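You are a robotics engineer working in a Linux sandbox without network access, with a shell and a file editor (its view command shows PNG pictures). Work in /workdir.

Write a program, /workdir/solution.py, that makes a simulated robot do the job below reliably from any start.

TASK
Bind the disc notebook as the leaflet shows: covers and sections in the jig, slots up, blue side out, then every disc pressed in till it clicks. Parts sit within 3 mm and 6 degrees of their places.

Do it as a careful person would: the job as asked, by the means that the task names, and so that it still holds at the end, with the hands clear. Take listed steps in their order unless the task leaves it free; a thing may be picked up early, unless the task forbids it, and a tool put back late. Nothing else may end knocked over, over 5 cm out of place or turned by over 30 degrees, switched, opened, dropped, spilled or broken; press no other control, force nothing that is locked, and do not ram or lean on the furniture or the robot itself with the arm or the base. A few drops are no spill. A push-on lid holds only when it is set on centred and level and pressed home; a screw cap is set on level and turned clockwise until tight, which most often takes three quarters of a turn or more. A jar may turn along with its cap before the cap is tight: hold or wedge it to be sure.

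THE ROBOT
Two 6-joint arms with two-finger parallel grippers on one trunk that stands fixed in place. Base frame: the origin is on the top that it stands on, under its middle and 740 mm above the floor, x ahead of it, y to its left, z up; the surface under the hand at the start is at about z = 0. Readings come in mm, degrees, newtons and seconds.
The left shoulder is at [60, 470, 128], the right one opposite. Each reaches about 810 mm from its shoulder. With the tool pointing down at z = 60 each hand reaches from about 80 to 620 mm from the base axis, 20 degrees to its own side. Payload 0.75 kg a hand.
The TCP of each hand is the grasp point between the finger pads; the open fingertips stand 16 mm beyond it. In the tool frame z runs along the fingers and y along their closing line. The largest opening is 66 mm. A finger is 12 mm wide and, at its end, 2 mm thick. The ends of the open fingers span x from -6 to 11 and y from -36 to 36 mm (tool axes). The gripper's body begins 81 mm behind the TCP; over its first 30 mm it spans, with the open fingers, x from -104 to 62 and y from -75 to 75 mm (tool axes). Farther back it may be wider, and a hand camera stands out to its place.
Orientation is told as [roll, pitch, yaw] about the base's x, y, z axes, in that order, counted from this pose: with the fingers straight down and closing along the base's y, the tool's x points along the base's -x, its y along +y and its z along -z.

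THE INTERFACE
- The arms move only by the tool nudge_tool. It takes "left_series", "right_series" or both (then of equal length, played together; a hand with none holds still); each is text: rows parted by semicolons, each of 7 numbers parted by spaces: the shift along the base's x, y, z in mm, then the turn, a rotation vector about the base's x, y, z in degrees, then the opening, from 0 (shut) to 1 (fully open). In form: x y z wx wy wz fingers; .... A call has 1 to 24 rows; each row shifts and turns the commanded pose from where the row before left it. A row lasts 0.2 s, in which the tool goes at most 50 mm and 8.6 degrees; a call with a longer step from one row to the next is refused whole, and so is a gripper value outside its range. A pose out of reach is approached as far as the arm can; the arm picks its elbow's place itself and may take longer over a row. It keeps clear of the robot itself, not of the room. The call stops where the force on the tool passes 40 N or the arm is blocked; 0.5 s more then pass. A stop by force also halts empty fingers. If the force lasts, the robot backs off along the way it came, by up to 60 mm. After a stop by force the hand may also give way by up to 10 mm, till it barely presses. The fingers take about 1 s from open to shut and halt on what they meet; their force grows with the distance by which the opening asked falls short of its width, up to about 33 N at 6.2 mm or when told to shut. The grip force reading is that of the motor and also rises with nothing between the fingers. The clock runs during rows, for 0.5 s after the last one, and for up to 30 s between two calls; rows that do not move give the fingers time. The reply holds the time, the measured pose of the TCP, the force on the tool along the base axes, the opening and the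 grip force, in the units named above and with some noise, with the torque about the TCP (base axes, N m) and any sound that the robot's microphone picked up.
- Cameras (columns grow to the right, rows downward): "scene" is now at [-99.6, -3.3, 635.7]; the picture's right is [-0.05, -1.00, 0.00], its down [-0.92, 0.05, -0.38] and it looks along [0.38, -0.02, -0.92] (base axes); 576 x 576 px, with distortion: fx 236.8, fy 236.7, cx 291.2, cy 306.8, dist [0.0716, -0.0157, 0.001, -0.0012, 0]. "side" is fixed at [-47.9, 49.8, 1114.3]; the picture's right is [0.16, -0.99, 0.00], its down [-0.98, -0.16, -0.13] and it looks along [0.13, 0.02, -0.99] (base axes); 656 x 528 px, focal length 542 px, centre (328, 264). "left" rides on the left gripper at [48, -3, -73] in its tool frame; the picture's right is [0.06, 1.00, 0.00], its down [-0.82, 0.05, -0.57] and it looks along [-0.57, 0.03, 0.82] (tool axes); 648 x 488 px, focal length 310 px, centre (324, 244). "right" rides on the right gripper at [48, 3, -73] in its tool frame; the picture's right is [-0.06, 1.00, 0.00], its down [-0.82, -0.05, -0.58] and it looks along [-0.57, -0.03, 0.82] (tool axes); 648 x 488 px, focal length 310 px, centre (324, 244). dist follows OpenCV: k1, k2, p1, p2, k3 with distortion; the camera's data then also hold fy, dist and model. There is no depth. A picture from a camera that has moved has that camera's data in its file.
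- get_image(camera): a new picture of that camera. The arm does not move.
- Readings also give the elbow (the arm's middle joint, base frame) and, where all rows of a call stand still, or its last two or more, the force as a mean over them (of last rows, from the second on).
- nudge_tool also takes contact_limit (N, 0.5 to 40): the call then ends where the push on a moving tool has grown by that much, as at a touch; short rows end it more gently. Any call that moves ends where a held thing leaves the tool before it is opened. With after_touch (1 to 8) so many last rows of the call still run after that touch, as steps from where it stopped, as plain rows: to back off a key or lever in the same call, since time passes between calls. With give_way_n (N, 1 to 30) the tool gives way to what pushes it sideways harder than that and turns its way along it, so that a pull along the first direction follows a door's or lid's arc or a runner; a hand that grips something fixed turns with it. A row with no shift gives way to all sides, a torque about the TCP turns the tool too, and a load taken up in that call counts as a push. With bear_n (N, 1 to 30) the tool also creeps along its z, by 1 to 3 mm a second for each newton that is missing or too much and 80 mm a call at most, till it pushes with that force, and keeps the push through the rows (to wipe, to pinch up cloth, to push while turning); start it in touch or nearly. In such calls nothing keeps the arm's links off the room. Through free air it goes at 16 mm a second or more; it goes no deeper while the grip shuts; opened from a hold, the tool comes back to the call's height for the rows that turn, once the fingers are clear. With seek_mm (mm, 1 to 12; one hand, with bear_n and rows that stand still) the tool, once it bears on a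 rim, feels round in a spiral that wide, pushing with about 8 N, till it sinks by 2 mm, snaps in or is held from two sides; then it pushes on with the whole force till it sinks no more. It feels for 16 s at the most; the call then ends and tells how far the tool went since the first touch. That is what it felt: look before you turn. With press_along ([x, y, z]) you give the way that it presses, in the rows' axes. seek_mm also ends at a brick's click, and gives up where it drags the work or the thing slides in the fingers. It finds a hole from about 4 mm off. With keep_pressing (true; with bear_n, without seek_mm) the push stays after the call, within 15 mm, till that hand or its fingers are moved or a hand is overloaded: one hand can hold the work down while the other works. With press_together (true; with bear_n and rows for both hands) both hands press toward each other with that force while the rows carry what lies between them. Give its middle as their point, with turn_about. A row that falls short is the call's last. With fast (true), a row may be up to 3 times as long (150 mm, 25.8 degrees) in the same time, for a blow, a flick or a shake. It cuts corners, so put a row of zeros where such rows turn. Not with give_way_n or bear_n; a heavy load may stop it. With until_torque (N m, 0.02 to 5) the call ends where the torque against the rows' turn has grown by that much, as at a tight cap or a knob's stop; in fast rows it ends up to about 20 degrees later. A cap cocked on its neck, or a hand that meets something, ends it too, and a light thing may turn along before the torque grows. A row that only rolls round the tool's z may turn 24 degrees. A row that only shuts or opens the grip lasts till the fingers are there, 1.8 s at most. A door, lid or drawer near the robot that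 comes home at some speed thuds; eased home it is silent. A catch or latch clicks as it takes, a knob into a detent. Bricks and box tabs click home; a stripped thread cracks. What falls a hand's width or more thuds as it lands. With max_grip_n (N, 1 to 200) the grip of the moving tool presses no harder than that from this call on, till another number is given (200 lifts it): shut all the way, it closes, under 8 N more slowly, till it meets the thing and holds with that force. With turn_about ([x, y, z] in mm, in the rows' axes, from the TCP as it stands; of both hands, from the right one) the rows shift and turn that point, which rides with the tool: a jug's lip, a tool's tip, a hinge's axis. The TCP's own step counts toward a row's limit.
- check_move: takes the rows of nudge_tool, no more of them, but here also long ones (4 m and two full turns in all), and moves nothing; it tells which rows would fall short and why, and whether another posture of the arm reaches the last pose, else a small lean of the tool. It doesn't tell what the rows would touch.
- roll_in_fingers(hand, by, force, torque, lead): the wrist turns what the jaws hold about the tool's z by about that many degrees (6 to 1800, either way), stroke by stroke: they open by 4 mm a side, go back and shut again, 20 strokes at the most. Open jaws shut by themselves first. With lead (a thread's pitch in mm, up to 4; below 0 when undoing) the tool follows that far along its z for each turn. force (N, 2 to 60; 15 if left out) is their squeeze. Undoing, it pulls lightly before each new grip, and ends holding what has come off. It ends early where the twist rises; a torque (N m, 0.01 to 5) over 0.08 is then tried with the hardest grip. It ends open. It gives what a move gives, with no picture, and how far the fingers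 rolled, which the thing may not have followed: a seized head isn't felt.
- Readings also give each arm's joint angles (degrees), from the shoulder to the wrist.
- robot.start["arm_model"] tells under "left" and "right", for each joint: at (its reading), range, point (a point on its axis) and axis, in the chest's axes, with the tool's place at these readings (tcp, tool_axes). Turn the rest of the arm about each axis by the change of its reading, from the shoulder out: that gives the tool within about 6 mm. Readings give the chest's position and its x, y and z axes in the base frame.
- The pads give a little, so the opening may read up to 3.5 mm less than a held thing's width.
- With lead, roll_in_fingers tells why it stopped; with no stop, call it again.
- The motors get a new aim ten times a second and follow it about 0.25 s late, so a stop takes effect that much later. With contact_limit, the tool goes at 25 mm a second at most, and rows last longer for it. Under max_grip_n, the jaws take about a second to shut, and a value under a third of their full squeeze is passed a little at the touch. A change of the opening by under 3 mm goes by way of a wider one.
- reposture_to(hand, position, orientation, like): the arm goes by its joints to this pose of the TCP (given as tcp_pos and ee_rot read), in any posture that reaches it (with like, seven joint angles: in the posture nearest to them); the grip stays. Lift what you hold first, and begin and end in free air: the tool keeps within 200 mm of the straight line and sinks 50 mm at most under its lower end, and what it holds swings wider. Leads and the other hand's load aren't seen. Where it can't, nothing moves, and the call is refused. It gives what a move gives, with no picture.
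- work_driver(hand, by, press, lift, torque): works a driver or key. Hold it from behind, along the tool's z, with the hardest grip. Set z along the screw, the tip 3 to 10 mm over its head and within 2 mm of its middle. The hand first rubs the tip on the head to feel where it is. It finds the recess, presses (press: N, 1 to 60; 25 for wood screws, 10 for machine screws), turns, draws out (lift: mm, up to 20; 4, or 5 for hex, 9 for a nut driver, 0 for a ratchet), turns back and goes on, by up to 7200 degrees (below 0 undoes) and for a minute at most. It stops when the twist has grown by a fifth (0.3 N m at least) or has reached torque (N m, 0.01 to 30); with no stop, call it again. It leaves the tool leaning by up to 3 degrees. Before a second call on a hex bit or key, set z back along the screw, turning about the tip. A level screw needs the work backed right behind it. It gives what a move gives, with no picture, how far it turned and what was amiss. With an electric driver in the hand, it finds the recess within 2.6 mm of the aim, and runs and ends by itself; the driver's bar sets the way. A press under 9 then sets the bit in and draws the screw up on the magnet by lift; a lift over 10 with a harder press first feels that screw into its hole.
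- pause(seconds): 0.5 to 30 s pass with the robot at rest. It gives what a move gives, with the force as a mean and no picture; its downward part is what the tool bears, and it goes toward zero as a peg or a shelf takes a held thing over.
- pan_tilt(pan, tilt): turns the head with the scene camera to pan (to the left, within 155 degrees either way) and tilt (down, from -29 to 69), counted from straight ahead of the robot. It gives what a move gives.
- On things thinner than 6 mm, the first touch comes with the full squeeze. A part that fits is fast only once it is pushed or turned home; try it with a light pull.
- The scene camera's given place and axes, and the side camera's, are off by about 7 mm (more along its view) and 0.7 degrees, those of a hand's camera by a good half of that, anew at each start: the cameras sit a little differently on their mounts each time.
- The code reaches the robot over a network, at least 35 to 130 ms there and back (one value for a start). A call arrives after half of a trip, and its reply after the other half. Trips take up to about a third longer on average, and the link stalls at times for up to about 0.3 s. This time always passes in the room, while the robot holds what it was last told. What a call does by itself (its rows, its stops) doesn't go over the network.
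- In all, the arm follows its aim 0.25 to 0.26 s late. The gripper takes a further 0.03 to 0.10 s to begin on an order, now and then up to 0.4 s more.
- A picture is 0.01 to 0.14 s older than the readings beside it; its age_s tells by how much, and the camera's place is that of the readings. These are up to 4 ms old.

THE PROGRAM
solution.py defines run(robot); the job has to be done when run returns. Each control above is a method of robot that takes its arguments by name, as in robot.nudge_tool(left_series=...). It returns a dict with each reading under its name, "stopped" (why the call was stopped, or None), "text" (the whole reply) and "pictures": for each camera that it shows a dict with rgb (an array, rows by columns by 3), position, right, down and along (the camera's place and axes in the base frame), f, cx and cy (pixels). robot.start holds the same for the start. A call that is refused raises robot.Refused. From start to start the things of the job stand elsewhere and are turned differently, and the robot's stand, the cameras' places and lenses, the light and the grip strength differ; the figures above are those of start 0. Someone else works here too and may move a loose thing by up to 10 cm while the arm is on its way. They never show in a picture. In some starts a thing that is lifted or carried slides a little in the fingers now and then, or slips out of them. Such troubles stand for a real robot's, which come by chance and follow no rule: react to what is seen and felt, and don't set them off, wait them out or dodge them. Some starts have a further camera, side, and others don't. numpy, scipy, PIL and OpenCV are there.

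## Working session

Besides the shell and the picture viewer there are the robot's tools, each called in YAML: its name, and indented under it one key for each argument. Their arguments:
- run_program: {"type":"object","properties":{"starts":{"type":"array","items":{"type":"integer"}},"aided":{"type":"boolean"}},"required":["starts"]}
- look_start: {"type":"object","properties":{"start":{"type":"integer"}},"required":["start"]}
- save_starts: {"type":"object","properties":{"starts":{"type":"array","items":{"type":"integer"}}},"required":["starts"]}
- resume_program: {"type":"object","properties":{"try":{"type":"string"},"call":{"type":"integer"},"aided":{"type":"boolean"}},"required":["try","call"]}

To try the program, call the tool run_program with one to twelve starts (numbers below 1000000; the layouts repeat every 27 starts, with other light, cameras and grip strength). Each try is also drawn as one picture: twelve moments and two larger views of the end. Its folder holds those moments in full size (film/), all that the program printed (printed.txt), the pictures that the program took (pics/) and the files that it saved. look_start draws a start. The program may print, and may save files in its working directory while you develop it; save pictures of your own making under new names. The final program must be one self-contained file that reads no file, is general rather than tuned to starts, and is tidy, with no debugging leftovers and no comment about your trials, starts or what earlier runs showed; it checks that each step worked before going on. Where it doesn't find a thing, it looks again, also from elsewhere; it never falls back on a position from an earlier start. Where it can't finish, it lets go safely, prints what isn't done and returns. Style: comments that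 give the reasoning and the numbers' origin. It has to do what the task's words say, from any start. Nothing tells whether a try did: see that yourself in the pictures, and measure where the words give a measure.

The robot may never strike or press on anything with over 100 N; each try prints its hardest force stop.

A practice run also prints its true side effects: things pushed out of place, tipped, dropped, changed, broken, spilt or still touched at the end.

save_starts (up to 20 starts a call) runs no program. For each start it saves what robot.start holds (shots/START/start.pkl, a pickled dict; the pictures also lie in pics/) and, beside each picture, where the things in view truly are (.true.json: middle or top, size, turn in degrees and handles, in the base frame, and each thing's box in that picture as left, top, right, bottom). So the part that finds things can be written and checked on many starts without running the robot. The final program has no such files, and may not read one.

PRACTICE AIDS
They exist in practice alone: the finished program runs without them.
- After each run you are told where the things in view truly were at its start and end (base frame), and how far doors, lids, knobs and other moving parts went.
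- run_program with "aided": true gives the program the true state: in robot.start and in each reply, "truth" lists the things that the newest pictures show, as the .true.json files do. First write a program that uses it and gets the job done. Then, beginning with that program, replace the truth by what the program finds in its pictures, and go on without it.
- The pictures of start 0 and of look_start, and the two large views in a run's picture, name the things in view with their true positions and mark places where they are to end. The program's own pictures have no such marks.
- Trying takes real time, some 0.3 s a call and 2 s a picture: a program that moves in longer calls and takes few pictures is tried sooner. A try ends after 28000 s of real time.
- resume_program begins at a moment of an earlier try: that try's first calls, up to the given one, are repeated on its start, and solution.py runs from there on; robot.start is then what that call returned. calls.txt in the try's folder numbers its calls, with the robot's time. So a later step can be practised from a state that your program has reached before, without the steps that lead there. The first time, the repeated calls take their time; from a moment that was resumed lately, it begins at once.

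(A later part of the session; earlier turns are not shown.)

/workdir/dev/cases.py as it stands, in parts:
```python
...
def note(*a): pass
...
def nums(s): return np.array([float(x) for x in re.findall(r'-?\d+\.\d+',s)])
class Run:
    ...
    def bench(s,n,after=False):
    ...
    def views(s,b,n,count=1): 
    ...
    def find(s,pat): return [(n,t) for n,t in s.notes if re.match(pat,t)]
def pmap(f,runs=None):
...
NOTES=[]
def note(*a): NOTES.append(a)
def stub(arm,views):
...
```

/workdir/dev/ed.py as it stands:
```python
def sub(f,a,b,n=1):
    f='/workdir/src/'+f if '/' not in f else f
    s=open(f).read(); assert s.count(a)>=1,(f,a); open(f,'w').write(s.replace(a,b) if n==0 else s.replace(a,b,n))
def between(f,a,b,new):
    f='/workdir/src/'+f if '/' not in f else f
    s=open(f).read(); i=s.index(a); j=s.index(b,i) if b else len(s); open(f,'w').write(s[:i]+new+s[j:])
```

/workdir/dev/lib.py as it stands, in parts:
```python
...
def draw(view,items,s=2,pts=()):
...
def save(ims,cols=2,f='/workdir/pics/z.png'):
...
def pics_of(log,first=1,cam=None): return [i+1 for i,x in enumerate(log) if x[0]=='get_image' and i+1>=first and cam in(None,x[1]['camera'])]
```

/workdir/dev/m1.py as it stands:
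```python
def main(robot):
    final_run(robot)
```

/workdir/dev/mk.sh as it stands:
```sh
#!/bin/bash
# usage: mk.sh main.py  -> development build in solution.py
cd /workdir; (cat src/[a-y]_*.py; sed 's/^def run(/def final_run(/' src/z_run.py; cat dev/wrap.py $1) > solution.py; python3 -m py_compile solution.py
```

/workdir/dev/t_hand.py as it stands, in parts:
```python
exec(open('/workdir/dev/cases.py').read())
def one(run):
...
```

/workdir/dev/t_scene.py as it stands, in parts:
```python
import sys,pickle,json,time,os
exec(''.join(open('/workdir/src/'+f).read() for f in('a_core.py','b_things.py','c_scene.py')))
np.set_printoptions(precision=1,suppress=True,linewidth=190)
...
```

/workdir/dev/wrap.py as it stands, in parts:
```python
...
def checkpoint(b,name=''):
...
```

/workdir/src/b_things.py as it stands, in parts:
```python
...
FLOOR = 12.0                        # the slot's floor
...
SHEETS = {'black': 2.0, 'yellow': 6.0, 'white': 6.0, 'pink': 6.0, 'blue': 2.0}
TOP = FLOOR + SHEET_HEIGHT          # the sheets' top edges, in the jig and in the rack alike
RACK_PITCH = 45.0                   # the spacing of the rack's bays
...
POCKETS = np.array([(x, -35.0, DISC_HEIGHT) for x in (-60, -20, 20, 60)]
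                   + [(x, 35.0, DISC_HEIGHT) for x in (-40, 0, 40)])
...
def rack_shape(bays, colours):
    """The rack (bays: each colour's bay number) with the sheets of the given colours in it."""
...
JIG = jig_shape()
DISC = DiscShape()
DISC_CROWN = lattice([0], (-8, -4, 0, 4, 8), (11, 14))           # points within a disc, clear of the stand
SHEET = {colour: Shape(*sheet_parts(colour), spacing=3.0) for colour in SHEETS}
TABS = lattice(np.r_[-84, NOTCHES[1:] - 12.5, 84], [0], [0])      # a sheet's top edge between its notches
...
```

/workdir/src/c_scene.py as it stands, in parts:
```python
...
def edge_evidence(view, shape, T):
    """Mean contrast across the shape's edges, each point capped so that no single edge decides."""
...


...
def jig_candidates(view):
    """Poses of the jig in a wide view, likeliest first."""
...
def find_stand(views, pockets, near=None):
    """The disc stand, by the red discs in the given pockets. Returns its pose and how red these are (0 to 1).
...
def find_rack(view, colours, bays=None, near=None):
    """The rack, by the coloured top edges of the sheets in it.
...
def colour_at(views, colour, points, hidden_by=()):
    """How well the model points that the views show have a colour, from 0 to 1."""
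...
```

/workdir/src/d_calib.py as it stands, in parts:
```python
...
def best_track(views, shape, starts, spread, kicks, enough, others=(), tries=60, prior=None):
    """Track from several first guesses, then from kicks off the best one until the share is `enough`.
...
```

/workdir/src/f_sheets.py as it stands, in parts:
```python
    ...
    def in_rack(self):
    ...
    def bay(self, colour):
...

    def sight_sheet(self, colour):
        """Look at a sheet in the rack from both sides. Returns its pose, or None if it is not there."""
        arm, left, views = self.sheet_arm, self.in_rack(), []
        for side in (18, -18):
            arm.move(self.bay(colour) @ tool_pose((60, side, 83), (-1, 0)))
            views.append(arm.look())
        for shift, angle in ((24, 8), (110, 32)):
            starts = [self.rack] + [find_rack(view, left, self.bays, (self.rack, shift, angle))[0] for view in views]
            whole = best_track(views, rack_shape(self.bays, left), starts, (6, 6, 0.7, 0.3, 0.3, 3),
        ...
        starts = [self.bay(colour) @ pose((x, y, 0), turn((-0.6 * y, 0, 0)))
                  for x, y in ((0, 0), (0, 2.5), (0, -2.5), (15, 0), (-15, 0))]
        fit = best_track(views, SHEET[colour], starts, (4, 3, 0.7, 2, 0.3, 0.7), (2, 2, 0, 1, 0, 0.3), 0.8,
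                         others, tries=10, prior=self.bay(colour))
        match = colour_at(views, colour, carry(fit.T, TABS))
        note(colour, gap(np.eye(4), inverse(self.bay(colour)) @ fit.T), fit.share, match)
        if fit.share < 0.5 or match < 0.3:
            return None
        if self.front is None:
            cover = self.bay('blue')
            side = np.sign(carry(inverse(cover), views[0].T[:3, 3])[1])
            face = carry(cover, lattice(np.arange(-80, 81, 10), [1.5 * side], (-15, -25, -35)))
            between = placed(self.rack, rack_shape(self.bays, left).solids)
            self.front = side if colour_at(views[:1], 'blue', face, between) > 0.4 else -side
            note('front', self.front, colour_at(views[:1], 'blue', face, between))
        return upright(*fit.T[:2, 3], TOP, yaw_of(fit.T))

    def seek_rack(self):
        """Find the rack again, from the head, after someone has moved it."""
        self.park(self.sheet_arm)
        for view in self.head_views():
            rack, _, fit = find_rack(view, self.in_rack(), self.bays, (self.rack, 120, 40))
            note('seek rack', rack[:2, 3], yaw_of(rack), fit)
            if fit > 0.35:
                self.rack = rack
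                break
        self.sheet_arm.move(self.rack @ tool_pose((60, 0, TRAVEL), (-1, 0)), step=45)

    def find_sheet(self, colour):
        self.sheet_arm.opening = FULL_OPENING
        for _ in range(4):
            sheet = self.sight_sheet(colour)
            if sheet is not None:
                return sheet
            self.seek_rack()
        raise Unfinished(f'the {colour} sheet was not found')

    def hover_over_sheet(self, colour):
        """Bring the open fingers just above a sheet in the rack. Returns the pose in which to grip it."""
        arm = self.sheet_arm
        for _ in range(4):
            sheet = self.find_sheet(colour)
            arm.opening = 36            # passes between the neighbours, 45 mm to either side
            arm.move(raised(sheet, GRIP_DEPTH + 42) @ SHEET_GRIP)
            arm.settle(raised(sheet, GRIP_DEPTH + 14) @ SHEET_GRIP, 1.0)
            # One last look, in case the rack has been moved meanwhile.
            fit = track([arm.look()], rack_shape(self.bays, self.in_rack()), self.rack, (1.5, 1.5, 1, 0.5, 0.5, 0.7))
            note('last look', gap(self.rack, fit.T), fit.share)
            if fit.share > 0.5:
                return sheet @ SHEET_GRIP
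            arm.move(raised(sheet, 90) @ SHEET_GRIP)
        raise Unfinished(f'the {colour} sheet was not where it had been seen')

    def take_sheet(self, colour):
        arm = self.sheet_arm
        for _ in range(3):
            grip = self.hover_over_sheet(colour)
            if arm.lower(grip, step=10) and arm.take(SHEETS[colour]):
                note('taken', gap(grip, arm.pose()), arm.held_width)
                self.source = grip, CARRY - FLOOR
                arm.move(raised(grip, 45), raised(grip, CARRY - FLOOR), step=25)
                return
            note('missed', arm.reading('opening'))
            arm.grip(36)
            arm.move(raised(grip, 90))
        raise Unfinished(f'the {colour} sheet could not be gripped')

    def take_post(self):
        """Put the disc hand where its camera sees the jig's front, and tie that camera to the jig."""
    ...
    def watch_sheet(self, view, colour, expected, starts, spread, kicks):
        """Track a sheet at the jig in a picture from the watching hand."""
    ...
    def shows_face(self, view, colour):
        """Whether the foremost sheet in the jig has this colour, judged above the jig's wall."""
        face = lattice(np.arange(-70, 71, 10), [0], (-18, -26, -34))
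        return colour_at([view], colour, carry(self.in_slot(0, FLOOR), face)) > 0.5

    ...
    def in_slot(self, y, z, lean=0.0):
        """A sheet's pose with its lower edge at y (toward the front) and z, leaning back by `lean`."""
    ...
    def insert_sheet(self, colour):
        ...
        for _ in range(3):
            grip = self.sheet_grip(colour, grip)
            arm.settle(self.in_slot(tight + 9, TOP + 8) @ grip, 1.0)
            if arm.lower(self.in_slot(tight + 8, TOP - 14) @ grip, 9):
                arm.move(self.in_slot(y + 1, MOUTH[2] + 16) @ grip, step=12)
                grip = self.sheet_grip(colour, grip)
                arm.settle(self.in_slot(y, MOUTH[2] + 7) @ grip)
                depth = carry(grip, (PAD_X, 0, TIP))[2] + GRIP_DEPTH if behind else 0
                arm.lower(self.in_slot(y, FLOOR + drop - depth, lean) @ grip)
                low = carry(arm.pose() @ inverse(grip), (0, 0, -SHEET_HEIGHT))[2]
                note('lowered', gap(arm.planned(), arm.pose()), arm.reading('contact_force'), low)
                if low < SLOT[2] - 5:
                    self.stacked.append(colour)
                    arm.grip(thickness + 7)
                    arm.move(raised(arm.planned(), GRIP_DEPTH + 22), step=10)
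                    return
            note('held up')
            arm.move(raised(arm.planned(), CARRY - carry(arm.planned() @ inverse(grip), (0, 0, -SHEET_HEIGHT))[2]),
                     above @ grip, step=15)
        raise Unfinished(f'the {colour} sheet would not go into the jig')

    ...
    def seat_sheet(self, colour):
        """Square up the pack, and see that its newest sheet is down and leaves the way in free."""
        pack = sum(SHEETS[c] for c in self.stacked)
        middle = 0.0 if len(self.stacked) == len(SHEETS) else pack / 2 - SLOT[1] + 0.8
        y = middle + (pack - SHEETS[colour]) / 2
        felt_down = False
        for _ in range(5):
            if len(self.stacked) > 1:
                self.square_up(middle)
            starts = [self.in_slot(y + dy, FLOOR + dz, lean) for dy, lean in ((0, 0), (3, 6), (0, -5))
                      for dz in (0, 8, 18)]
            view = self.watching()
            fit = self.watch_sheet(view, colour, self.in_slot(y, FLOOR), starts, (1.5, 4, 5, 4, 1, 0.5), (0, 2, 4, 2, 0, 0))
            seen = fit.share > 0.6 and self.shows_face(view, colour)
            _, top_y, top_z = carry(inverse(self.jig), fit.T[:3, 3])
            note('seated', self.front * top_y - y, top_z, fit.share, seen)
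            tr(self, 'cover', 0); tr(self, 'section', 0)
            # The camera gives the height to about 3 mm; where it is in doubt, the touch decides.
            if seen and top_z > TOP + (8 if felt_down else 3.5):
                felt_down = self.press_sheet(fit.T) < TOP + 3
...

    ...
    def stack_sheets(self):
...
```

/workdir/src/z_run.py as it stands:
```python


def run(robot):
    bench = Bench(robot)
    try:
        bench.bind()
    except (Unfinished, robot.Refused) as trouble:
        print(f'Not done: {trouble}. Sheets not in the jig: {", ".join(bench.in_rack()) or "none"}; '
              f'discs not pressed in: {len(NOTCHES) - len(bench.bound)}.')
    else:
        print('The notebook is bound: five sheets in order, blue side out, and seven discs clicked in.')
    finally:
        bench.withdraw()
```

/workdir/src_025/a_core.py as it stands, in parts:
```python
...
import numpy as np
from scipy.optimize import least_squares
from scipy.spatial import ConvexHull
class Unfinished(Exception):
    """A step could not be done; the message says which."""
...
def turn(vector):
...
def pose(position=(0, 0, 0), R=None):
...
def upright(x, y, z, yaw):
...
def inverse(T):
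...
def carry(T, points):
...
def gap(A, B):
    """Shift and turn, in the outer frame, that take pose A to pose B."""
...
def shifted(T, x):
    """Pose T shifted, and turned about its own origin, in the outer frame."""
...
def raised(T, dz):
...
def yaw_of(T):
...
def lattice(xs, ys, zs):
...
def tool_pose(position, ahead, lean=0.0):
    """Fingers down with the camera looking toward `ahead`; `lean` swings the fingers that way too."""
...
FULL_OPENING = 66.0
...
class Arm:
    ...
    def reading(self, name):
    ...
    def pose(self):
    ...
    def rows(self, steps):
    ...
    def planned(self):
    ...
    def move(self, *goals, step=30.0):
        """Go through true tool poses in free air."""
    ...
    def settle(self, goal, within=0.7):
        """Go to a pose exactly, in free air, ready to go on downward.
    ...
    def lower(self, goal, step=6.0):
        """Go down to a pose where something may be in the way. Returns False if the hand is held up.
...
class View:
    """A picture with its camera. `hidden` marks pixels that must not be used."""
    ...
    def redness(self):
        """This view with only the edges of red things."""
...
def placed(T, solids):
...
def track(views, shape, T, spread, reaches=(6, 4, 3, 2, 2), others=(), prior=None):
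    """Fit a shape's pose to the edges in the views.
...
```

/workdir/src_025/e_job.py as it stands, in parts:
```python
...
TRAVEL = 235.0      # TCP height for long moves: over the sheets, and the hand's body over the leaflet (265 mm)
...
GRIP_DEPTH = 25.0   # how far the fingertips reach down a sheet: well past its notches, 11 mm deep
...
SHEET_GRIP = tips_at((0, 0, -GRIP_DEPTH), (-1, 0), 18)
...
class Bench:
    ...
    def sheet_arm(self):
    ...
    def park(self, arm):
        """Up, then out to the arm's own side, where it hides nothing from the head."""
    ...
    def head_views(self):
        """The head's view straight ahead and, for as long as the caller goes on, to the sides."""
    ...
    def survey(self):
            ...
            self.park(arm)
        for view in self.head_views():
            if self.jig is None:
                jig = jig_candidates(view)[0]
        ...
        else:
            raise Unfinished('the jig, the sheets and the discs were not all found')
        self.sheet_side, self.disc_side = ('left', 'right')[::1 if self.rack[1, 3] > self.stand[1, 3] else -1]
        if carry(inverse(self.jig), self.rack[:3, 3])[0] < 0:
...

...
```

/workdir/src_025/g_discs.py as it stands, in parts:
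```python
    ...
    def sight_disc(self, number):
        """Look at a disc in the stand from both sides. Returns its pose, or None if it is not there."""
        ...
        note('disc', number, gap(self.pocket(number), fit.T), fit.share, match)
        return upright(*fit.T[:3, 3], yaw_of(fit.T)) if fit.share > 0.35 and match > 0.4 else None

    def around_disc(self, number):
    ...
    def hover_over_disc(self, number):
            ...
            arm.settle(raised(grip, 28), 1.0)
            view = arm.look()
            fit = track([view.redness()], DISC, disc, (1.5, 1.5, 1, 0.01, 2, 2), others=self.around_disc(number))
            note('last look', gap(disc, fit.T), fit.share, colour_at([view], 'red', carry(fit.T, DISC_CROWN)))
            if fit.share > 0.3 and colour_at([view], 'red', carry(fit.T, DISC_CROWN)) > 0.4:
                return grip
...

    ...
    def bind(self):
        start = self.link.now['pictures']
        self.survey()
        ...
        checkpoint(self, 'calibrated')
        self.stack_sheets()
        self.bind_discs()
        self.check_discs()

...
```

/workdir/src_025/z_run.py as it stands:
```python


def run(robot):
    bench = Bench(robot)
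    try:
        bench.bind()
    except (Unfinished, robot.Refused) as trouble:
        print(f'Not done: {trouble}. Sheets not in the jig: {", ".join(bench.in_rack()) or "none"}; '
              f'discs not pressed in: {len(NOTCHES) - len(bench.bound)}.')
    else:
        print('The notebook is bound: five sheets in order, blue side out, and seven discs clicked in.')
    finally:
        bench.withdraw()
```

```bash
cd /workdir && cat > /tmp/e.py <<'E'
exec(open('/workdir/dev/ed.py').read())
sub('f_sheets.py',"fit = self.watch_sheet(view, colour, self.in_slot(y, FLOOR), starts, (1.5, 4, 5, 4, 1, 0.5), (0, 2, 4, 2, 0, 0))\n            seen = fit.share > 0.6 and",
"fit = self.watch_sheet(view, colour, self.in_slot(y, FLOOR), starts, (1.5, 4, 5, 4, 1, 0.5),\n                                   (0, 2, 4, 2, 0, 0))\n            seen = fit.share > 0.57 and")
sub('f_sheets.py',"carry(self.in_slot(0, FLOOR), face)) > 0.5","carry(self.in_slot(0, FLOOR), face)) > 0.35")
between('f_sheets.py',"                arm.lower(self.in_slot(y, FLOOR + drop - depth, lean) @ grip)","                    self.stacked.append(colour)","""                if arm.lower(self.in_slot(y, FLOOR + drop - depth, lean) @ grip):
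                    note('lowered', gap(arm.planned(), arm.pose()), arm.reading('contact_force'))
""")
E
python3 /tmp/e.py
cat > dev/t_disc.py <<'E'
exec(open('/workdir/dev/cases.py').read())
def one(run):
    R=Run(run); out=[]; rng=np.random.default_rng(0); rows=[]
    lasts=[n for n,t in R.find('last look')]
    for n,t in R.find('disc '):
        b=R.bench(n); vs=R.views(b,n,2); number=int(t.split()[1])
        if number not in b.pockets: continue
        old=nums([t for m,t in R.notes if m==n and t.startswith('stand')][-1])
        m=[k for k in lasts if k in pics_of(R.log,n+1)[:1]]; lv=R.views(b,m[0])[0] if m else None
        stub(b.disc_arm,vs); NOTES.clear(); T=b.sight_disc(number); d=NOTES[-1]; s=NOTES[-2]
        row=[np.linalg.norm(s[2]-old[:2]),s[4],d[3],d[4]]
        if lv is not None and T is not None:
            def look(T):
                f=track([lv.redness()], DISC, T, (1.5, 1.5, 1, 0.01, 2, 2), others=b.around_disc(number)); return f.share,colour_at([lv],'red',carry(f.T,DISC_CROWN))
            neg=np.array([look(shifted(T,(r*np.cos(a),r*np.sin(a),0))) for r,a in zip(rng.uniform(12,100,4),rng.uniform(0,6.3,4))])
            rows.append(row+list(look(T))+list(neg[np.argmax(neg[:,0])]))
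        else: print(run,n,row)
    return np.array(rows).reshape(-1,8)
A=np.concatenate(list(pmap(one))); print(len(A))
for q in (0,1,5,50,90,95,99,100): print(q,np.percentile(A,q,axis=0))
print(A[A[:,4]<0.42][:,4:6].T); print(A[A[:,6]>0.25][:,6:].T)
E
time python3 dev/t_disc.py
```

```text
236
0 [0.00 0.89 0.44 0.91 0.27 0.82 0.00 0.00]
1 [0.00 0.91 0.48 0.94 0.29 0.84 0.00 0.00]
5 [0.00 0.95 0.53 0.96 0.41 0.88 0.00 0.00]
50 [0.63 0.97 0.62 1.00 0.64 0.99 0.01 0.00]
90 [1.89 0.98 0.70 1.00 0.79 1.00 0.24 0.84]
95 [2.48 0.98 0.72 1.00 0.82 1.00 0.29 1.00]
99 [5.42 0.99 0.79 1.00 0.86 1.00 0.64 1.00]
100 [9.65 0.99 0.81 1.00 0.92 1.00 0.88 1.00]
[[0.33 0.42 0.27 0.29 0.27 0.40 0.33 0.41 0.37 0.41 0.31 0.33 0.39 0.41 0.41]
 [1.00 1.00 1.00 1.00 1.00 1.00 1.00 1.00 1.00 1.00 1.00 1.00 1.00 1.00 1.00]]
[[0.28 0.28 0.29 0.67 0.50 0.88 0.27 0.28 0.71 0.25 0.26 0.26 0.30 0.40 0.29 0.33 0.59 0.48 0.28 0.60 0.33]
 [1.00 0.80 0.40 1.00 1.00 1.00 0.00 0.40 1.00 0.20 0.40 0.40 0.80 1.00 0.00 1.00 1.00 1.00 0.40 1.00 0.00]]
real	0m57.323s
user	1m39.902s
sys	0m11.008s
```

```bash
cd /workdir && cat > /tmp/e.py <<'E'
exec(open('/workdir/dev/ed.py').read())
sub('g_discs.py',"if fit.share > 0.3 and colour_at([view], 'red', carry(fit.T, DISC_CROWN)) > 0.4:","if fit.share > 0.18 and colour_at([view], 'red', carry(fit.T, DISC_CROWN)) > 0.5:")
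sub('g_discs.py',"if fit.share > 0.35 and match > 0.4 else None","if fit.share > 0.3 and match > 0.5 else None")
sub('g_discs.py',"            view = arm.look()\n            fit = track([view.redness()], DISC","            view = arm.look()           # one last look, in case the stand has been moved meanwhile\n            fit = track([view.redness()], DISC")
E
python3 /tmp/e.py
cat > dev/t_survey.py <<'E'
exec(open('/workdir/dev/cases.py').read())
def one(run):
    R=Run(run); b=R.bench(1); n=pics_of(R.log,1,'scene'); v=View(R.log[n[0]-1][2]['pictures']['scene']); rng=np.random.default_rng(0)
    jig=jig_candidates(v); rack,bays,f=find_rack(v,list(SHEETS)); stand,g=find_stand([v],list(range(7)))
    if rack[:3,0]@b.rack[:3,0]<0: bays={c:-k for c,k in bays.items()}
    s=f'{run[9:]} n{len(n)} jig {np.linalg.norm(jig[0][:2,3]-b.jig[:2,3]):.0f} {edge_evidence(v,JIG,jig[0]):.2f}/{max([edge_evidence(v,JIG,j) for j in jig[1:]]):.2f} rack {np.linalg.norm(rack[:2,3]-b.rack[:2,3]):.1f} {bays==b.bays} {f:.2f} stand {np.linalg.norm(stand[:2,3]-b.stand[:2,3]):.1f} {g:.2f} | '
    for n,t in R.find('disc '):
        b=R.bench(n); vs=R.views(b,n,2); T=find_stand(vs,b.pockets,(b.stand,12,12 if len(b.pockets)>1 else 0))[0]; bad=[0]
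        for r,a in zip(rng.uniform(20,70,5),rng.uniform(0,6.3,5)):
            F,red=find_stand(vs,b.pockets,(shifted(T,(r*np.cos(a),r*np.sin(a),0)),12,12 if len(b.pockets)>1 else 0))
            if np.linalg.norm(carry(F,POCKETS[b.pockets])-carry(T,POCKETS[b.pockets]),axis=1).max()>12: bad.append(red)
        s+=f'{max(bad):.2f} '
    return s
list(pmap(one))
E
time python3 dev/t_survey.py
```

```text
28 n1 jig 7 0.65/0.40 rack 0.6 True 0.89 stand 0.0 1.00 | 0.76 0.92 0.48 0.57 0.55 0.68 0.00 
32 n1 jig 10 0.70/0.39 rack 2.0 True 0.88 stand 2.3 1.00 | 0.63 0.50 0.98 0.93 0.71 0.85 0.45 
39 n1 jig 15 0.65/0.37 rack 4.2 True 0.53 stand 0.8 1.00 | 0.81 0.69 0.44 0.24 0.55 0.68 0.00 multiprocessing.pool.RemoteTraceback: 
"""
Traceback (most recent call last):
  File "/workdir/dev/t_survey.py", line 6, in one
    s=f'{run[9:]} n{len(n)} jig {np.linalg.norm(jig[0][:2,3]-b.jig[:2,3]):.0f} {edge_evidence(v,JIG,jig[0]):.2f}/{max([edge_evidence(v,JIG,j) for j in jig[1:]]):.2f} rack {np.linalg.norm(rack[:2,3]-b.rack[:2,3]):.1f} {bays==b.bays} {f:.2f} stand {np.linalg.norm(stand[:2,3]-b.stand[:2,3]):.1f} {g:.2f} | '
                                                                                                                  ~~~^^^^^^^^^^^^^^^^^^^^^^^^^^^^^^^^^^^^^^^^^^^
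ValueError: max() iterable argument is empty
"""

The above exception was the direct cause of the following exception:

Traceback (most recent call last):
  File "/workdir/dev/t_survey.py", line 14, in <module>
    list(pmap(one))
    ~~~~^^^^^^^^^^^
  File "<string>", line 21, in pmap
ValueError: max() iterable argument is empty

real	0m7.984s
user	0m15.110s
sys	0m0.405s
```

```bash
cd /workdir && sed -i 's/for j in jig\[1:\]\])/for j in jig[1:]]+[0])/; /for n,t in R.find/,/s+=f/d' dev/t_survey.py && time python3 dev/t_survey.py
```

```text
28 n1 jig 7 0.65/0.40 rack 0.6 True 0.89 stand 0.0 1.00 | 
32 n1 jig 10 0.70/0.39 rack 2.0 True 0.88 stand 2.3 1.00 | 
39 n1 jig 15 0.65/0.37 rack 4.2 True 0.53 stand 0.8 1.00 | 
40 n1 jig 6 0.68/0.00 rack 1.0 True 0.82 stand 2.3 0.99 | 
44 n1 jig 13 0.63/0.38 rack 5.2 True 0.73 stand 0.4 1.00 | 
45 n1 jig 4 0.60/0.37 rack 1.8 True 0.83 stand 0.0 1.00 | 
46 n1 jig 13 0.62/0.00 rack 3.9 True 0.89 stand 2.3 0.99 | 
48 n1 jig 4 0.60/0.35 rack 0.8 True 0.83 stand 0.8 0.99 | 
50 n1 jig 8 0.66/0.40 rack 0.0 True 0.88 stand 1.8 1.00 | 
51 n1 jig 10 0.66/0.35 rack 3.0 True 0.85 stand 0.0 1.00 | 
52 n1 jig 6 0.67/0.43 rack 2.7 True 0.59 stand 0.8 0.99 | 
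53 n1 jig 15 0.68/0.39 rack 0.0 True 0.87 stand 0.9 1.00 | 
1001 n1 jig 3 0.66/0.40 rack 1.4 True 0.84 stand 1.3 1.00 | 
1002 n1 jig 4 0.61/0.38 rack 2.0 True 0.84 stand 0.6 1.00 | 
1003 n1 jig 8 0.66/0.40 rack 0.0 True 0.89 stand 0.0 1.00 | 
1004 n1 jig 6 0.62/0.00 rack 3.4 True 0.79 stand 0.0 1.00 | 
1005 n1 jig 7 0.68/0.38 rack 1.2 True 0.87 stand 0.0 1.00 | 
1006 n1 jig 6 0.64/0.41 rack 0.0 True 0.85 stand 2.0 0.99 | 
1007 n1 jig 15 0.60/0.33 rack 1.2 True 0.78 stand 0.8 1.00 | 
1008 n1 jig 8 0.65/0.34 rack 0.0 True 0.73 stand 2.2 0.99 | 
1009 n1 jig 7 0.64/0.28 rack 2.1 True 0.84 stand 0.4 0.99 | 
1010 n1 jig 11 0.63/0.33 rack 1.2 True 0.88 stand 0.0 1.00 | 
1011 n1 jig 8 0.59/0.37 rack 0.0 True 0.46 stand 0.0 0.99 | 
1012 n1 jig 7 0.62/0.33 rack 2.5 True 0.81 stand 0.0 0.99 | 
2013 n1 jig 5 0.66/0.35 rack 0.0 True 0.87 stand 2.3 0.99 | 
2014 n1 jig 5 0.70/0.44 rack 3.0 True 0.83 stand 0.8 0.98 | 
2015 n1 jig 11 0.65/0.44 rack 1.2 True 0.69 stand 0.4 1.00 | 
2016 n1 jig 5 0.62/0.36 rack 1.7 True 0.82 stand 2.2 1.00 | 
2017 n1 jig 12 0.67/0.40 rack 2.7 True 0.85 stand 1.1 0.99 | 
2018 n1 jig 5 0.67/0.34 rack 1.7 True 0.89 stand 1.1 1.00 | 
2019 n1 jig 16 0.67/0.29 rack 1.2 True 0.80 stand 0.4 0.99 | 
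2020 n1 jig 5 0.65/0.38 rack 1.4 True 0.66 stand 2.4 1.00 | 
2021 n1 jig 7 0.63/0.33 rack 3.4 True 0.86 stand 1.7 1.00 | 
2022 n1 jig 8 0.71/0.39 rack 0.4 True 0.86 stand 0.8 1.00 | 
2023 n1 jig 9 0.67/0.37 rack 4.4 True 0.60 stand 1.2 1.00 | 
2024 n1 jig 3 0.65/0.32 rack 0.0 True 0.88 stand 0.0 1.00 | 
real	0m21.715s
user	0m40.733s
sys	0m1.190s
```

```bash
cd /workdir && cat > /tmp/e.py <<'E'
exec(open('/workdir/dev/ed.py').read())
between('e_job.py',"        for view in self.head_views():\n            if self.jig is None:","        self.sheet_side, self.disc_side =","""        best = [(0.0,)] * 3     # for each of them, its best match as a share of a sure one, and what was found
        for view in self.head_views():
            jig = jig_candidates(view)[0]
            rack, bays, coloured = find_rack(view, list(SHEETS))
            stand, red = find_stand([view], self.pockets)
            found = (edge_evidence(view, JIG, jig) / 0.5, jig), (coloured / 0.55, rack, bays), (red / 0.8, stand)
            best = [max(pair, key=lambda item: item[0]) for pair in zip(best, found)]
            note('survey', [item[0] for item in found], bays)
            if min(item[0] for item in best) > 1:
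                break
        if min(item[0] for item in best) < 0.6:
            raise Unfinished('the jig, the sheets and the discs were not all found')
        (_, jig), (_, self.rack, self.bays), (_, self.stand) = best
        self.jig = upright(*jig[:2, 3], 0, yaw_of(jig))
""")
E
python3 /tmp/e.py
cat > dev/t_order.py <<'E'
exec(open('/workdir/dev/cases.py').read())
def one(run):
    R=Run(run); n=pics_of(R.log,1,'scene'); v=View(R.log[n[0]-1][2]['pictures']['scene'])
    rack,bays,f=find_rack(v,list(SHEETS)); alt=[]
    for a,b in itertools.combinations(SHEETS,2):
        o=dict(bays); o[a],o[b]=o[b],o[a]; alt.append((find_rack(v,list(SHEETS),o,(rack,8,2))[2],a,b))
    m=max(alt); return f'{run[9:]}:{f:.2f}/{m[0]:.2f}{m[1][:3]}{m[2][:3]}',
print(' '.join(x[0] for x in pmap(one)))
E
time python3 dev/t_order.py
```

```text
28:0.89/0.73blawhi 32:0.88/0.73blawhi 39:0.53/0.52whiblu 40:0.82/0.70blawhi 44:0.73/0.66blawhi 45:0.83/0.69blawhi 46:0.89/0.71blawhi 48:0.83/0.70blawhi 50:0.88/0.72blawhi 51:0.85/0.72blawhi 52:0.59/0.50blawhi 53:0.87/0.73blawhi 1001:0.84/0.70blawhi 1002:0.84/0.70blawhi 1003:0.89/0.72blawhi 1004:0.79/0.68blawhi 1005:0.87/0.73blawhi 1006:0.85/0.69blawhi 1007:0.78/0.67blawhi 1008:0.73/0.62blawhi 1009:0.84/0.70blawhi 1010:0.88/0.73blawhi 1011:0.46/0.46whiblu 1012:0.81/0.69blawhi 2013:0.87/0.74blawhi 2014:0.83/0.71blawhi 2015:0.69/0.61blawhi 2016:0.82/0.70blawhi 2017:0.85/0.69blawhi 2018:0.89/0.74blawhi 2019:0.80/0.68blawhi 2020:0.66/0.55blawhi 2021:0.86/0.72blawhi 2022:0.86/0.71blawhi 2023:0.60/0.51blawhi 2024:0.88/0.73blawhi
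real	0m15.252s
user	0m27.161s
sys	0m2.046s
```

```bash
cd /workdir && cat > dev/t_order.py <<'E'
exec(open('/workdir/dev/cases.py').read())
def one(run):
    R=Run(run); n,t=R.find('rack')[0]; b=R.bench(n); s=f'{run[9:]}:'
    for v in R.views(b,n,2):
        rack,bays,f=find_rack(v,list(SHEETS),None,(b.rack,24,8)); alt=[]
        for a,c in itertools.combinations(SHEETS,2):
            o=dict(bays); o[a],o[c]=o[c],o[a]; alt.append((find_rack(v,list(SHEETS),o,(rack,4,2))[2],a,c))
        m=max(alt); s+=f'{"" if bays==b.bays else "WRONG"}{f:.2f}/{m[0]:.2f} '
    return s,tuple(b.bays.values())
r=list(pmap(one)); print(' '.join(x[0] for x in r)); print({x[1] for x in r})
R=Run('023_start1011'); n=pics_of(R.log,1,'scene'); v=View(R.log[n[0]-1][2]['pictures']['scene']); n,t=R.find('rack')[0]; b=R.bench(n)
save([draw(v,[],1)]+[draw(x,[],1) for x in R.views(b,n,2)],3)
E
time python3 dev/t_order.py
```

```text
28:0.70/0.61 0.65/0.62  32:0.67/0.59 0.69/0.65  39:0.62/0.53 0.72/0.67  40:0.63/0.52 0.70/0.65  44:0.68/0.65 0.68/0.60  45:0.63/0.54 0.63/0.60  46:0.75/0.65 0.70/0.67  48:0.65/0.59 0.70/0.65  50:0.61/0.51 0.68/0.63  51:0.74/0.62 0.70/0.67  52:0.61/0.51 0.57/0.54  53:0.61/0.51 0.69/0.64  1001:0.69/0.61 0.70/0.67  1002:0.70/0.60 0.69/0.63  1003:0.70/0.61 0.71/0.67  1004:0.62/0.52 0.66/0.60  1005:0.67/0.57 0.70/0.67  1006:0.65/0.58 0.71/0.69  1007:0.61/0.53 0.68/0.64  1008:0.69/0.66 0.64/0.66  1009:0.70/0.62 0.71/0.68  1010:0.75/0.67 0.64/0.66  1011:0.60/0.51 0.71/0.67  1012:0.67/0.60 0.68/0.66  2013:0.71/0.62 0.72/0.68  2014:0.70/0.61 0.70/0.66  2015:0.68/0.61 0.64/0.62  2016:0.62/0.50 0.66/0.63  2017:0.71/0.62 0.69/0.66  2018:0.72/0.64 0.70/0.67  2019:0.62/0.52 0.73/0.68  2020:0.72/0.61 0.67/0.64  2021:0.70/0.64 0.70/0.66  2022:0.73/0.61 0.67/0.63  2023:0.60/0.57 0.60/0.56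  2024:0.72/0.60 0.69/0.65 
{(1, 0, -2, 2, -1)}
real	0m23.001s
user	0m38.520s
sys	0m5.831s
```

View /workdir/pics/z.png

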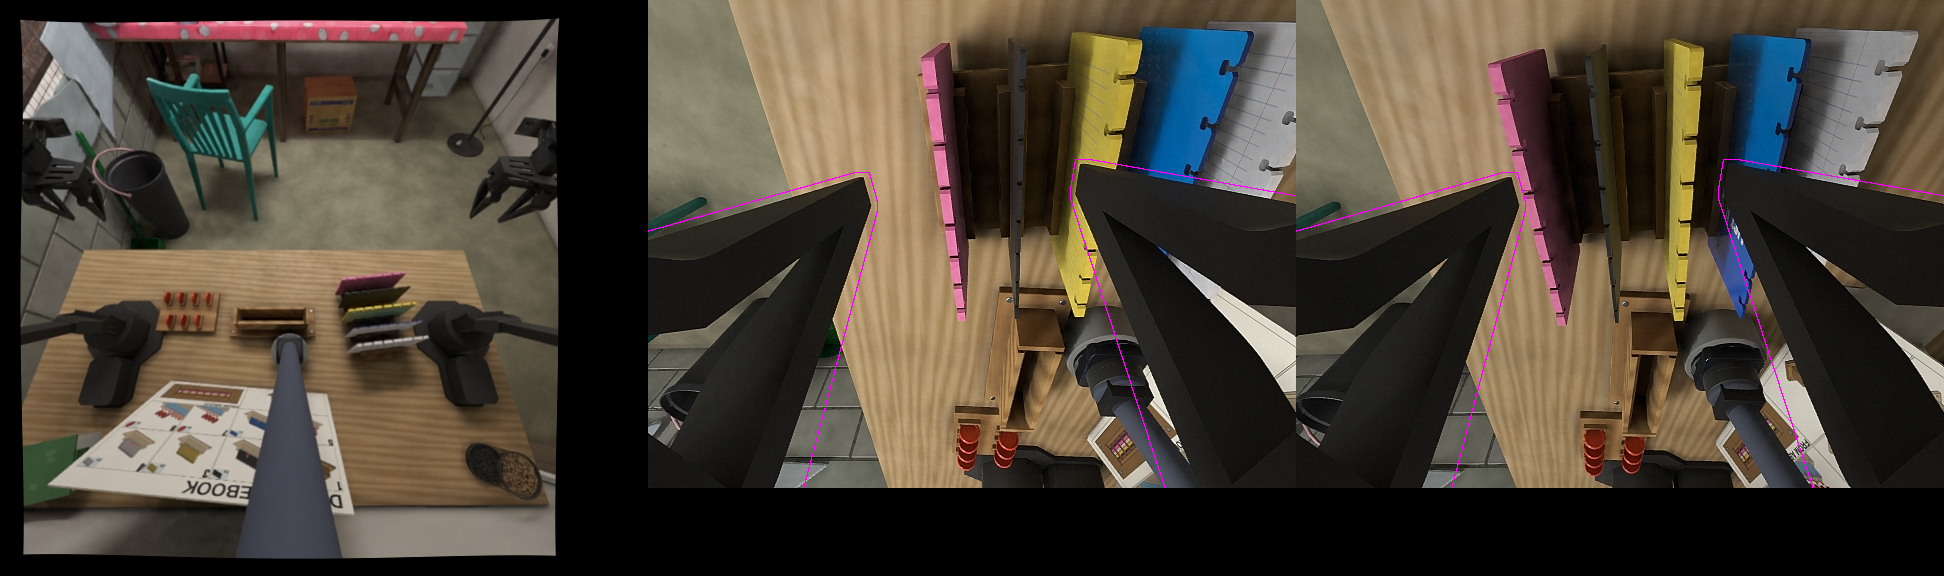

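```bash
cd /workdir && cat > /tmp/e.py <<'E'
exec(open('/workdir/dev/ed.py').read())
between('f_sheets.py','    def sight_sheet(self, colour):','    def take_sheet','''    def seek_rack(self):
        """Find the rack again, from the head, after someone has moved it."""
        self.park(self.sheet_arm)
        for view in self.head_views():
            rack, _, fit = find_rack(view, self.in_rack(), self.bays, (self.rack, 120, 40))
            note('seek rack', rack[:2, 3], yaw_of(rack), fit)
            if fit > 0.35:
                self.rack = rack
                break
        self.sheet_arm.move(self.rack @ tool_pose((60, 0, TRAVEL), (-1, 0)), step=45)

    def sight_rack(self, bay, aside):
        """Look into the rack from `aside` mm to both sides of a bay, and fit its pose. Returns the two views."""
        arm, left = self.sheet_arm, self.in_rack()
        arm.opening = FULL_OPENING
        for _ in range(4):
            views = []
            for y in (aside, -aside):
                arm.move(self.rack @ tool_pose((60, RACK_PITCH * bay + y, TOP + 83), (-1, 0)))
                views.append(arm.look())
            for shift, angle in ((24, 8), (110, 32)):
                starts = [find_rack(view, left, self.bays, (self.rack, shift, angle))[0] for view in views]
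                fit = best_track(views, rack_shape(self.bays, left), starts + [self.rack], (6, 6, 0.7, 0.3, 0.3, 3),
                                 (3, 3, 0, 0, 0, 1), 0.75, tries=10)
                if fit.share > 0.65:        # the many parallel edges give a wrong pose a share of up to a half
                    break
            note('rack', fit.T[:3, 3], yaw_of(fit.T), fit.share)
            if fit.share > 0.45:
                self.rack = upright(*fit.T[:2, 3], 0, yaw_of(fit.T))
                return views
            self.seek_rack()
        raise Unfinished('the rack was not found')

    def read_rack(self):
        """Tell from close by which sheet stands in which bay, and which way the blue side faces."""
        views = self.sight_rack(0, 25)
        solids = placed(self.rack, rack_shape(self.bays, SHEETS).solids)
        face = lattice(np.arange(-80, 81, 10), [3.5], (-15, -25, -35))

        def inward(bay):
            return -1 if bay > 0 else 1

        def match(colour, bay, points):
            return colour_at(views, colour, carry(self.rack, points * (1, inward(bay), 1) + (0, RACK_PITCH * bay, TOP)),
                             solids)

        # The blue cover's inside is as pale as the white section, so the top edges count as well.
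        scores = [[match(colour, bay, face) + match(colour, bay, TABS) for bay in range(-2, 3)] for colour in SHEETS]
        self.bays = dict(zip(SHEETS, (linear_sum_assignment(scores, maximize=True)[1] - 2).tolist()))
        self.front = inward(self.bays['blue']) * (1 if match('blue', self.bays['blue'], face) > 0.4 else -1)
        note('front', self.front, match('blue', self.bays['blue'], face), self.bays, np.array(scores).ravel())

    def sight_sheet(self, colour, aside):
        """A sheet's pose in the rack, stood upright, or None if it is not there."""
        views = self.sight_rack(self.bays[colour], aside)
        # In its bay a sheet can lean by 2 degrees and slide lengthwise.
        starts = [self.bay(colour) @ pose((x, y, 0), turn((-0.6 * y, 0, 0)))
                  for x, y in ((0, 0), (0, 2.5), (0, -2.5), (15, 0), (-15, 0))]
        others = placed(self.rack, rack_shape(self.bays, [c for c in self.in_rack() if c != colour]).solids)
        fit = best_track(views, SHEET[colour], starts, (4, 3, 0.7, 2, 0.3, 0.7), (2, 2, 0, 1, 0, 0.3), 0.8,
                         others, tries=10, prior=self.bay(colour))
        match = colour_at(views, colour, carry(fit.T, TABS))
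        note(colour, gap(np.eye(4), inverse(self.bay(colour)) @ fit.T), fit.share, match)
        return upright(*fit.T[:2, 3], TOP, yaw_of(fit.T)) if fit.share > 0.48 and match > 0.3 else None

    def hover_over_sheet(self, colour):
        """Bring the open fingers just above a sheet in the rack. Returns the pose in which to grip it."""
        arm = self.sheet_arm
        for aside in (18, 26, 12, 34):
            sheet = self.sight_sheet(colour, aside)
            if sheet is None:
                continue
            arm.opening = 36            # passes between the neighbours, 45 mm to either side
            arm.move(raised(sheet, GRIP_DEPTH + 42) @ SHEET_GRIP)
            arm.settle(raised(sheet, GRIP_DEPTH + 14) @ SHEET_GRIP, 1.0)
            # One last look, in case the rack has been moved meanwhile.
            fit = track([arm.look()], rack_shape(self.bays, self.in_rack()), self.rack, (1.5, 1.5, 1, 0.5, 0.5, 0.7))
            note('last look', gap(self.rack, fit.T), fit.share)
            if fit.share > 0.5:
                return sheet @ SHEET_GRIP
            arm.move(raised(sheet, 90) @ SHEET_GRIP)
        raise Unfinished(f'the {colour} sheet was not found')

''')
sub('f_sheets.py',"""        if self.front is None:
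            self.find_sheet(next(iter(SHEETS)))     # this also tells which way the blue side faces
            self.take_post()
""","")
sub('g_discs.py',"        self.stack_sheets()\n","        self.read_rack()\n        self.take_post()\n        checkpoint(self, 'posted')\n        self.stack_sheets()\n")
sub('a_core.py',"from scipy.optimize import least_squares","from scipy.optimize import least_squares, linear_sum_assignment")
E
python3 /tmp/e.py
cat > dev/t_order.py <<'E'
exec(open('/workdir/dev/cases.py').read())
def one(run):
    R=Run(run); n,t=R.find('rack')[0]; b=R.bench(n); good=dict(b.bays); b.bays['white'],b.bays['blue']=b.bays['blue'],b.bays['white']
    stub(b.sheet_arm,R.views(b,n,2)); NOTES.clear(); b.read_rack(); S=NOTES[-1][-1].reshape(5,5)
    tot=sorted(S[range(5),p].sum() for p in itertools.permutations(range(5)))
    return f'{run[9:]}:{NOTES[0][-1]:.2f} {b.bays==good} {b.front} {NOTES[-1][2]:.2f} {tot[-1]-tot[-2]:.2f}',
print(' | '.join(x[0] for x in pmap(one)))
E
time python3 dev/t_order.py
```

```text
28:0.77 True 1 0.93 2.20 | 32:0.68 True 1 0.88 2.32 | 39:0.67 True 1 0.90 2.01 | 40:0.75 True 1 0.89 2.26 | 44:0.73 True 1 0.94 2.89 | 45:0.74 True 1 0.89 2.33 | 46:0.71 True 1 0.92 2.31 | 48:0.73 True 1 0.89 1.97 | 50:0.76 True 1 0.88 2.14 | 51:0.75 True 1 0.92 2.23 | 52:0.67 True 1 0.90 2.17 | 53:0.76 True 1 0.92 2.45 | 1001:0.70 True 1 0.90 2.19 | 1002:0.71 True 1 0.92 2.40 | 1003:0.65 True 1 0.91 2.26 | 1004:0.79 True 1 0.96 2.23 | 1005:0.62 True 1 0.91 2.45 | 1006:0.76 True 1 0.90 2.57 | 1007:0.57 True 1 0.90 2.19 | 1008:0.63 True 1 0.95 2.33 | 1009:0.77 True 1 0.90 2.34 | 1010:0.77 True 1 0.96 2.03 | 1011:0.59 True 1 1.00 2.13 | 1012:0.74 True 1 0.93 2.27 | 2013:0.73 True 1 0.94 2.37 | 2014:0.73 True 1 0.90 2.22 | 2015:0.69 True 1 0.91 2.48 |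 2016:0.65 True 1 0.90 2.27 | 2017:0.68 True 1 0.90 2.26 | 2018:0.75 True 1 0.89 2.22 | 2019:0.75 True 1 0.96 2.24 | 2020:0.74 True 1 0.91 2.29 | 2021:0.75 True 1 0.92 2.31 | 2022:0.65 True 1 0.93 2.14 | 2023:0.63 True 1 0.89 2.40 | 2024:0.72 True 1 0.90 2.53
real	0m59.858s
user	1m54.995s
sys	0m2.384s
```

```bash
cd /workdir && dev/mk.sh dev/m1.py
```

```text
(no output)
```

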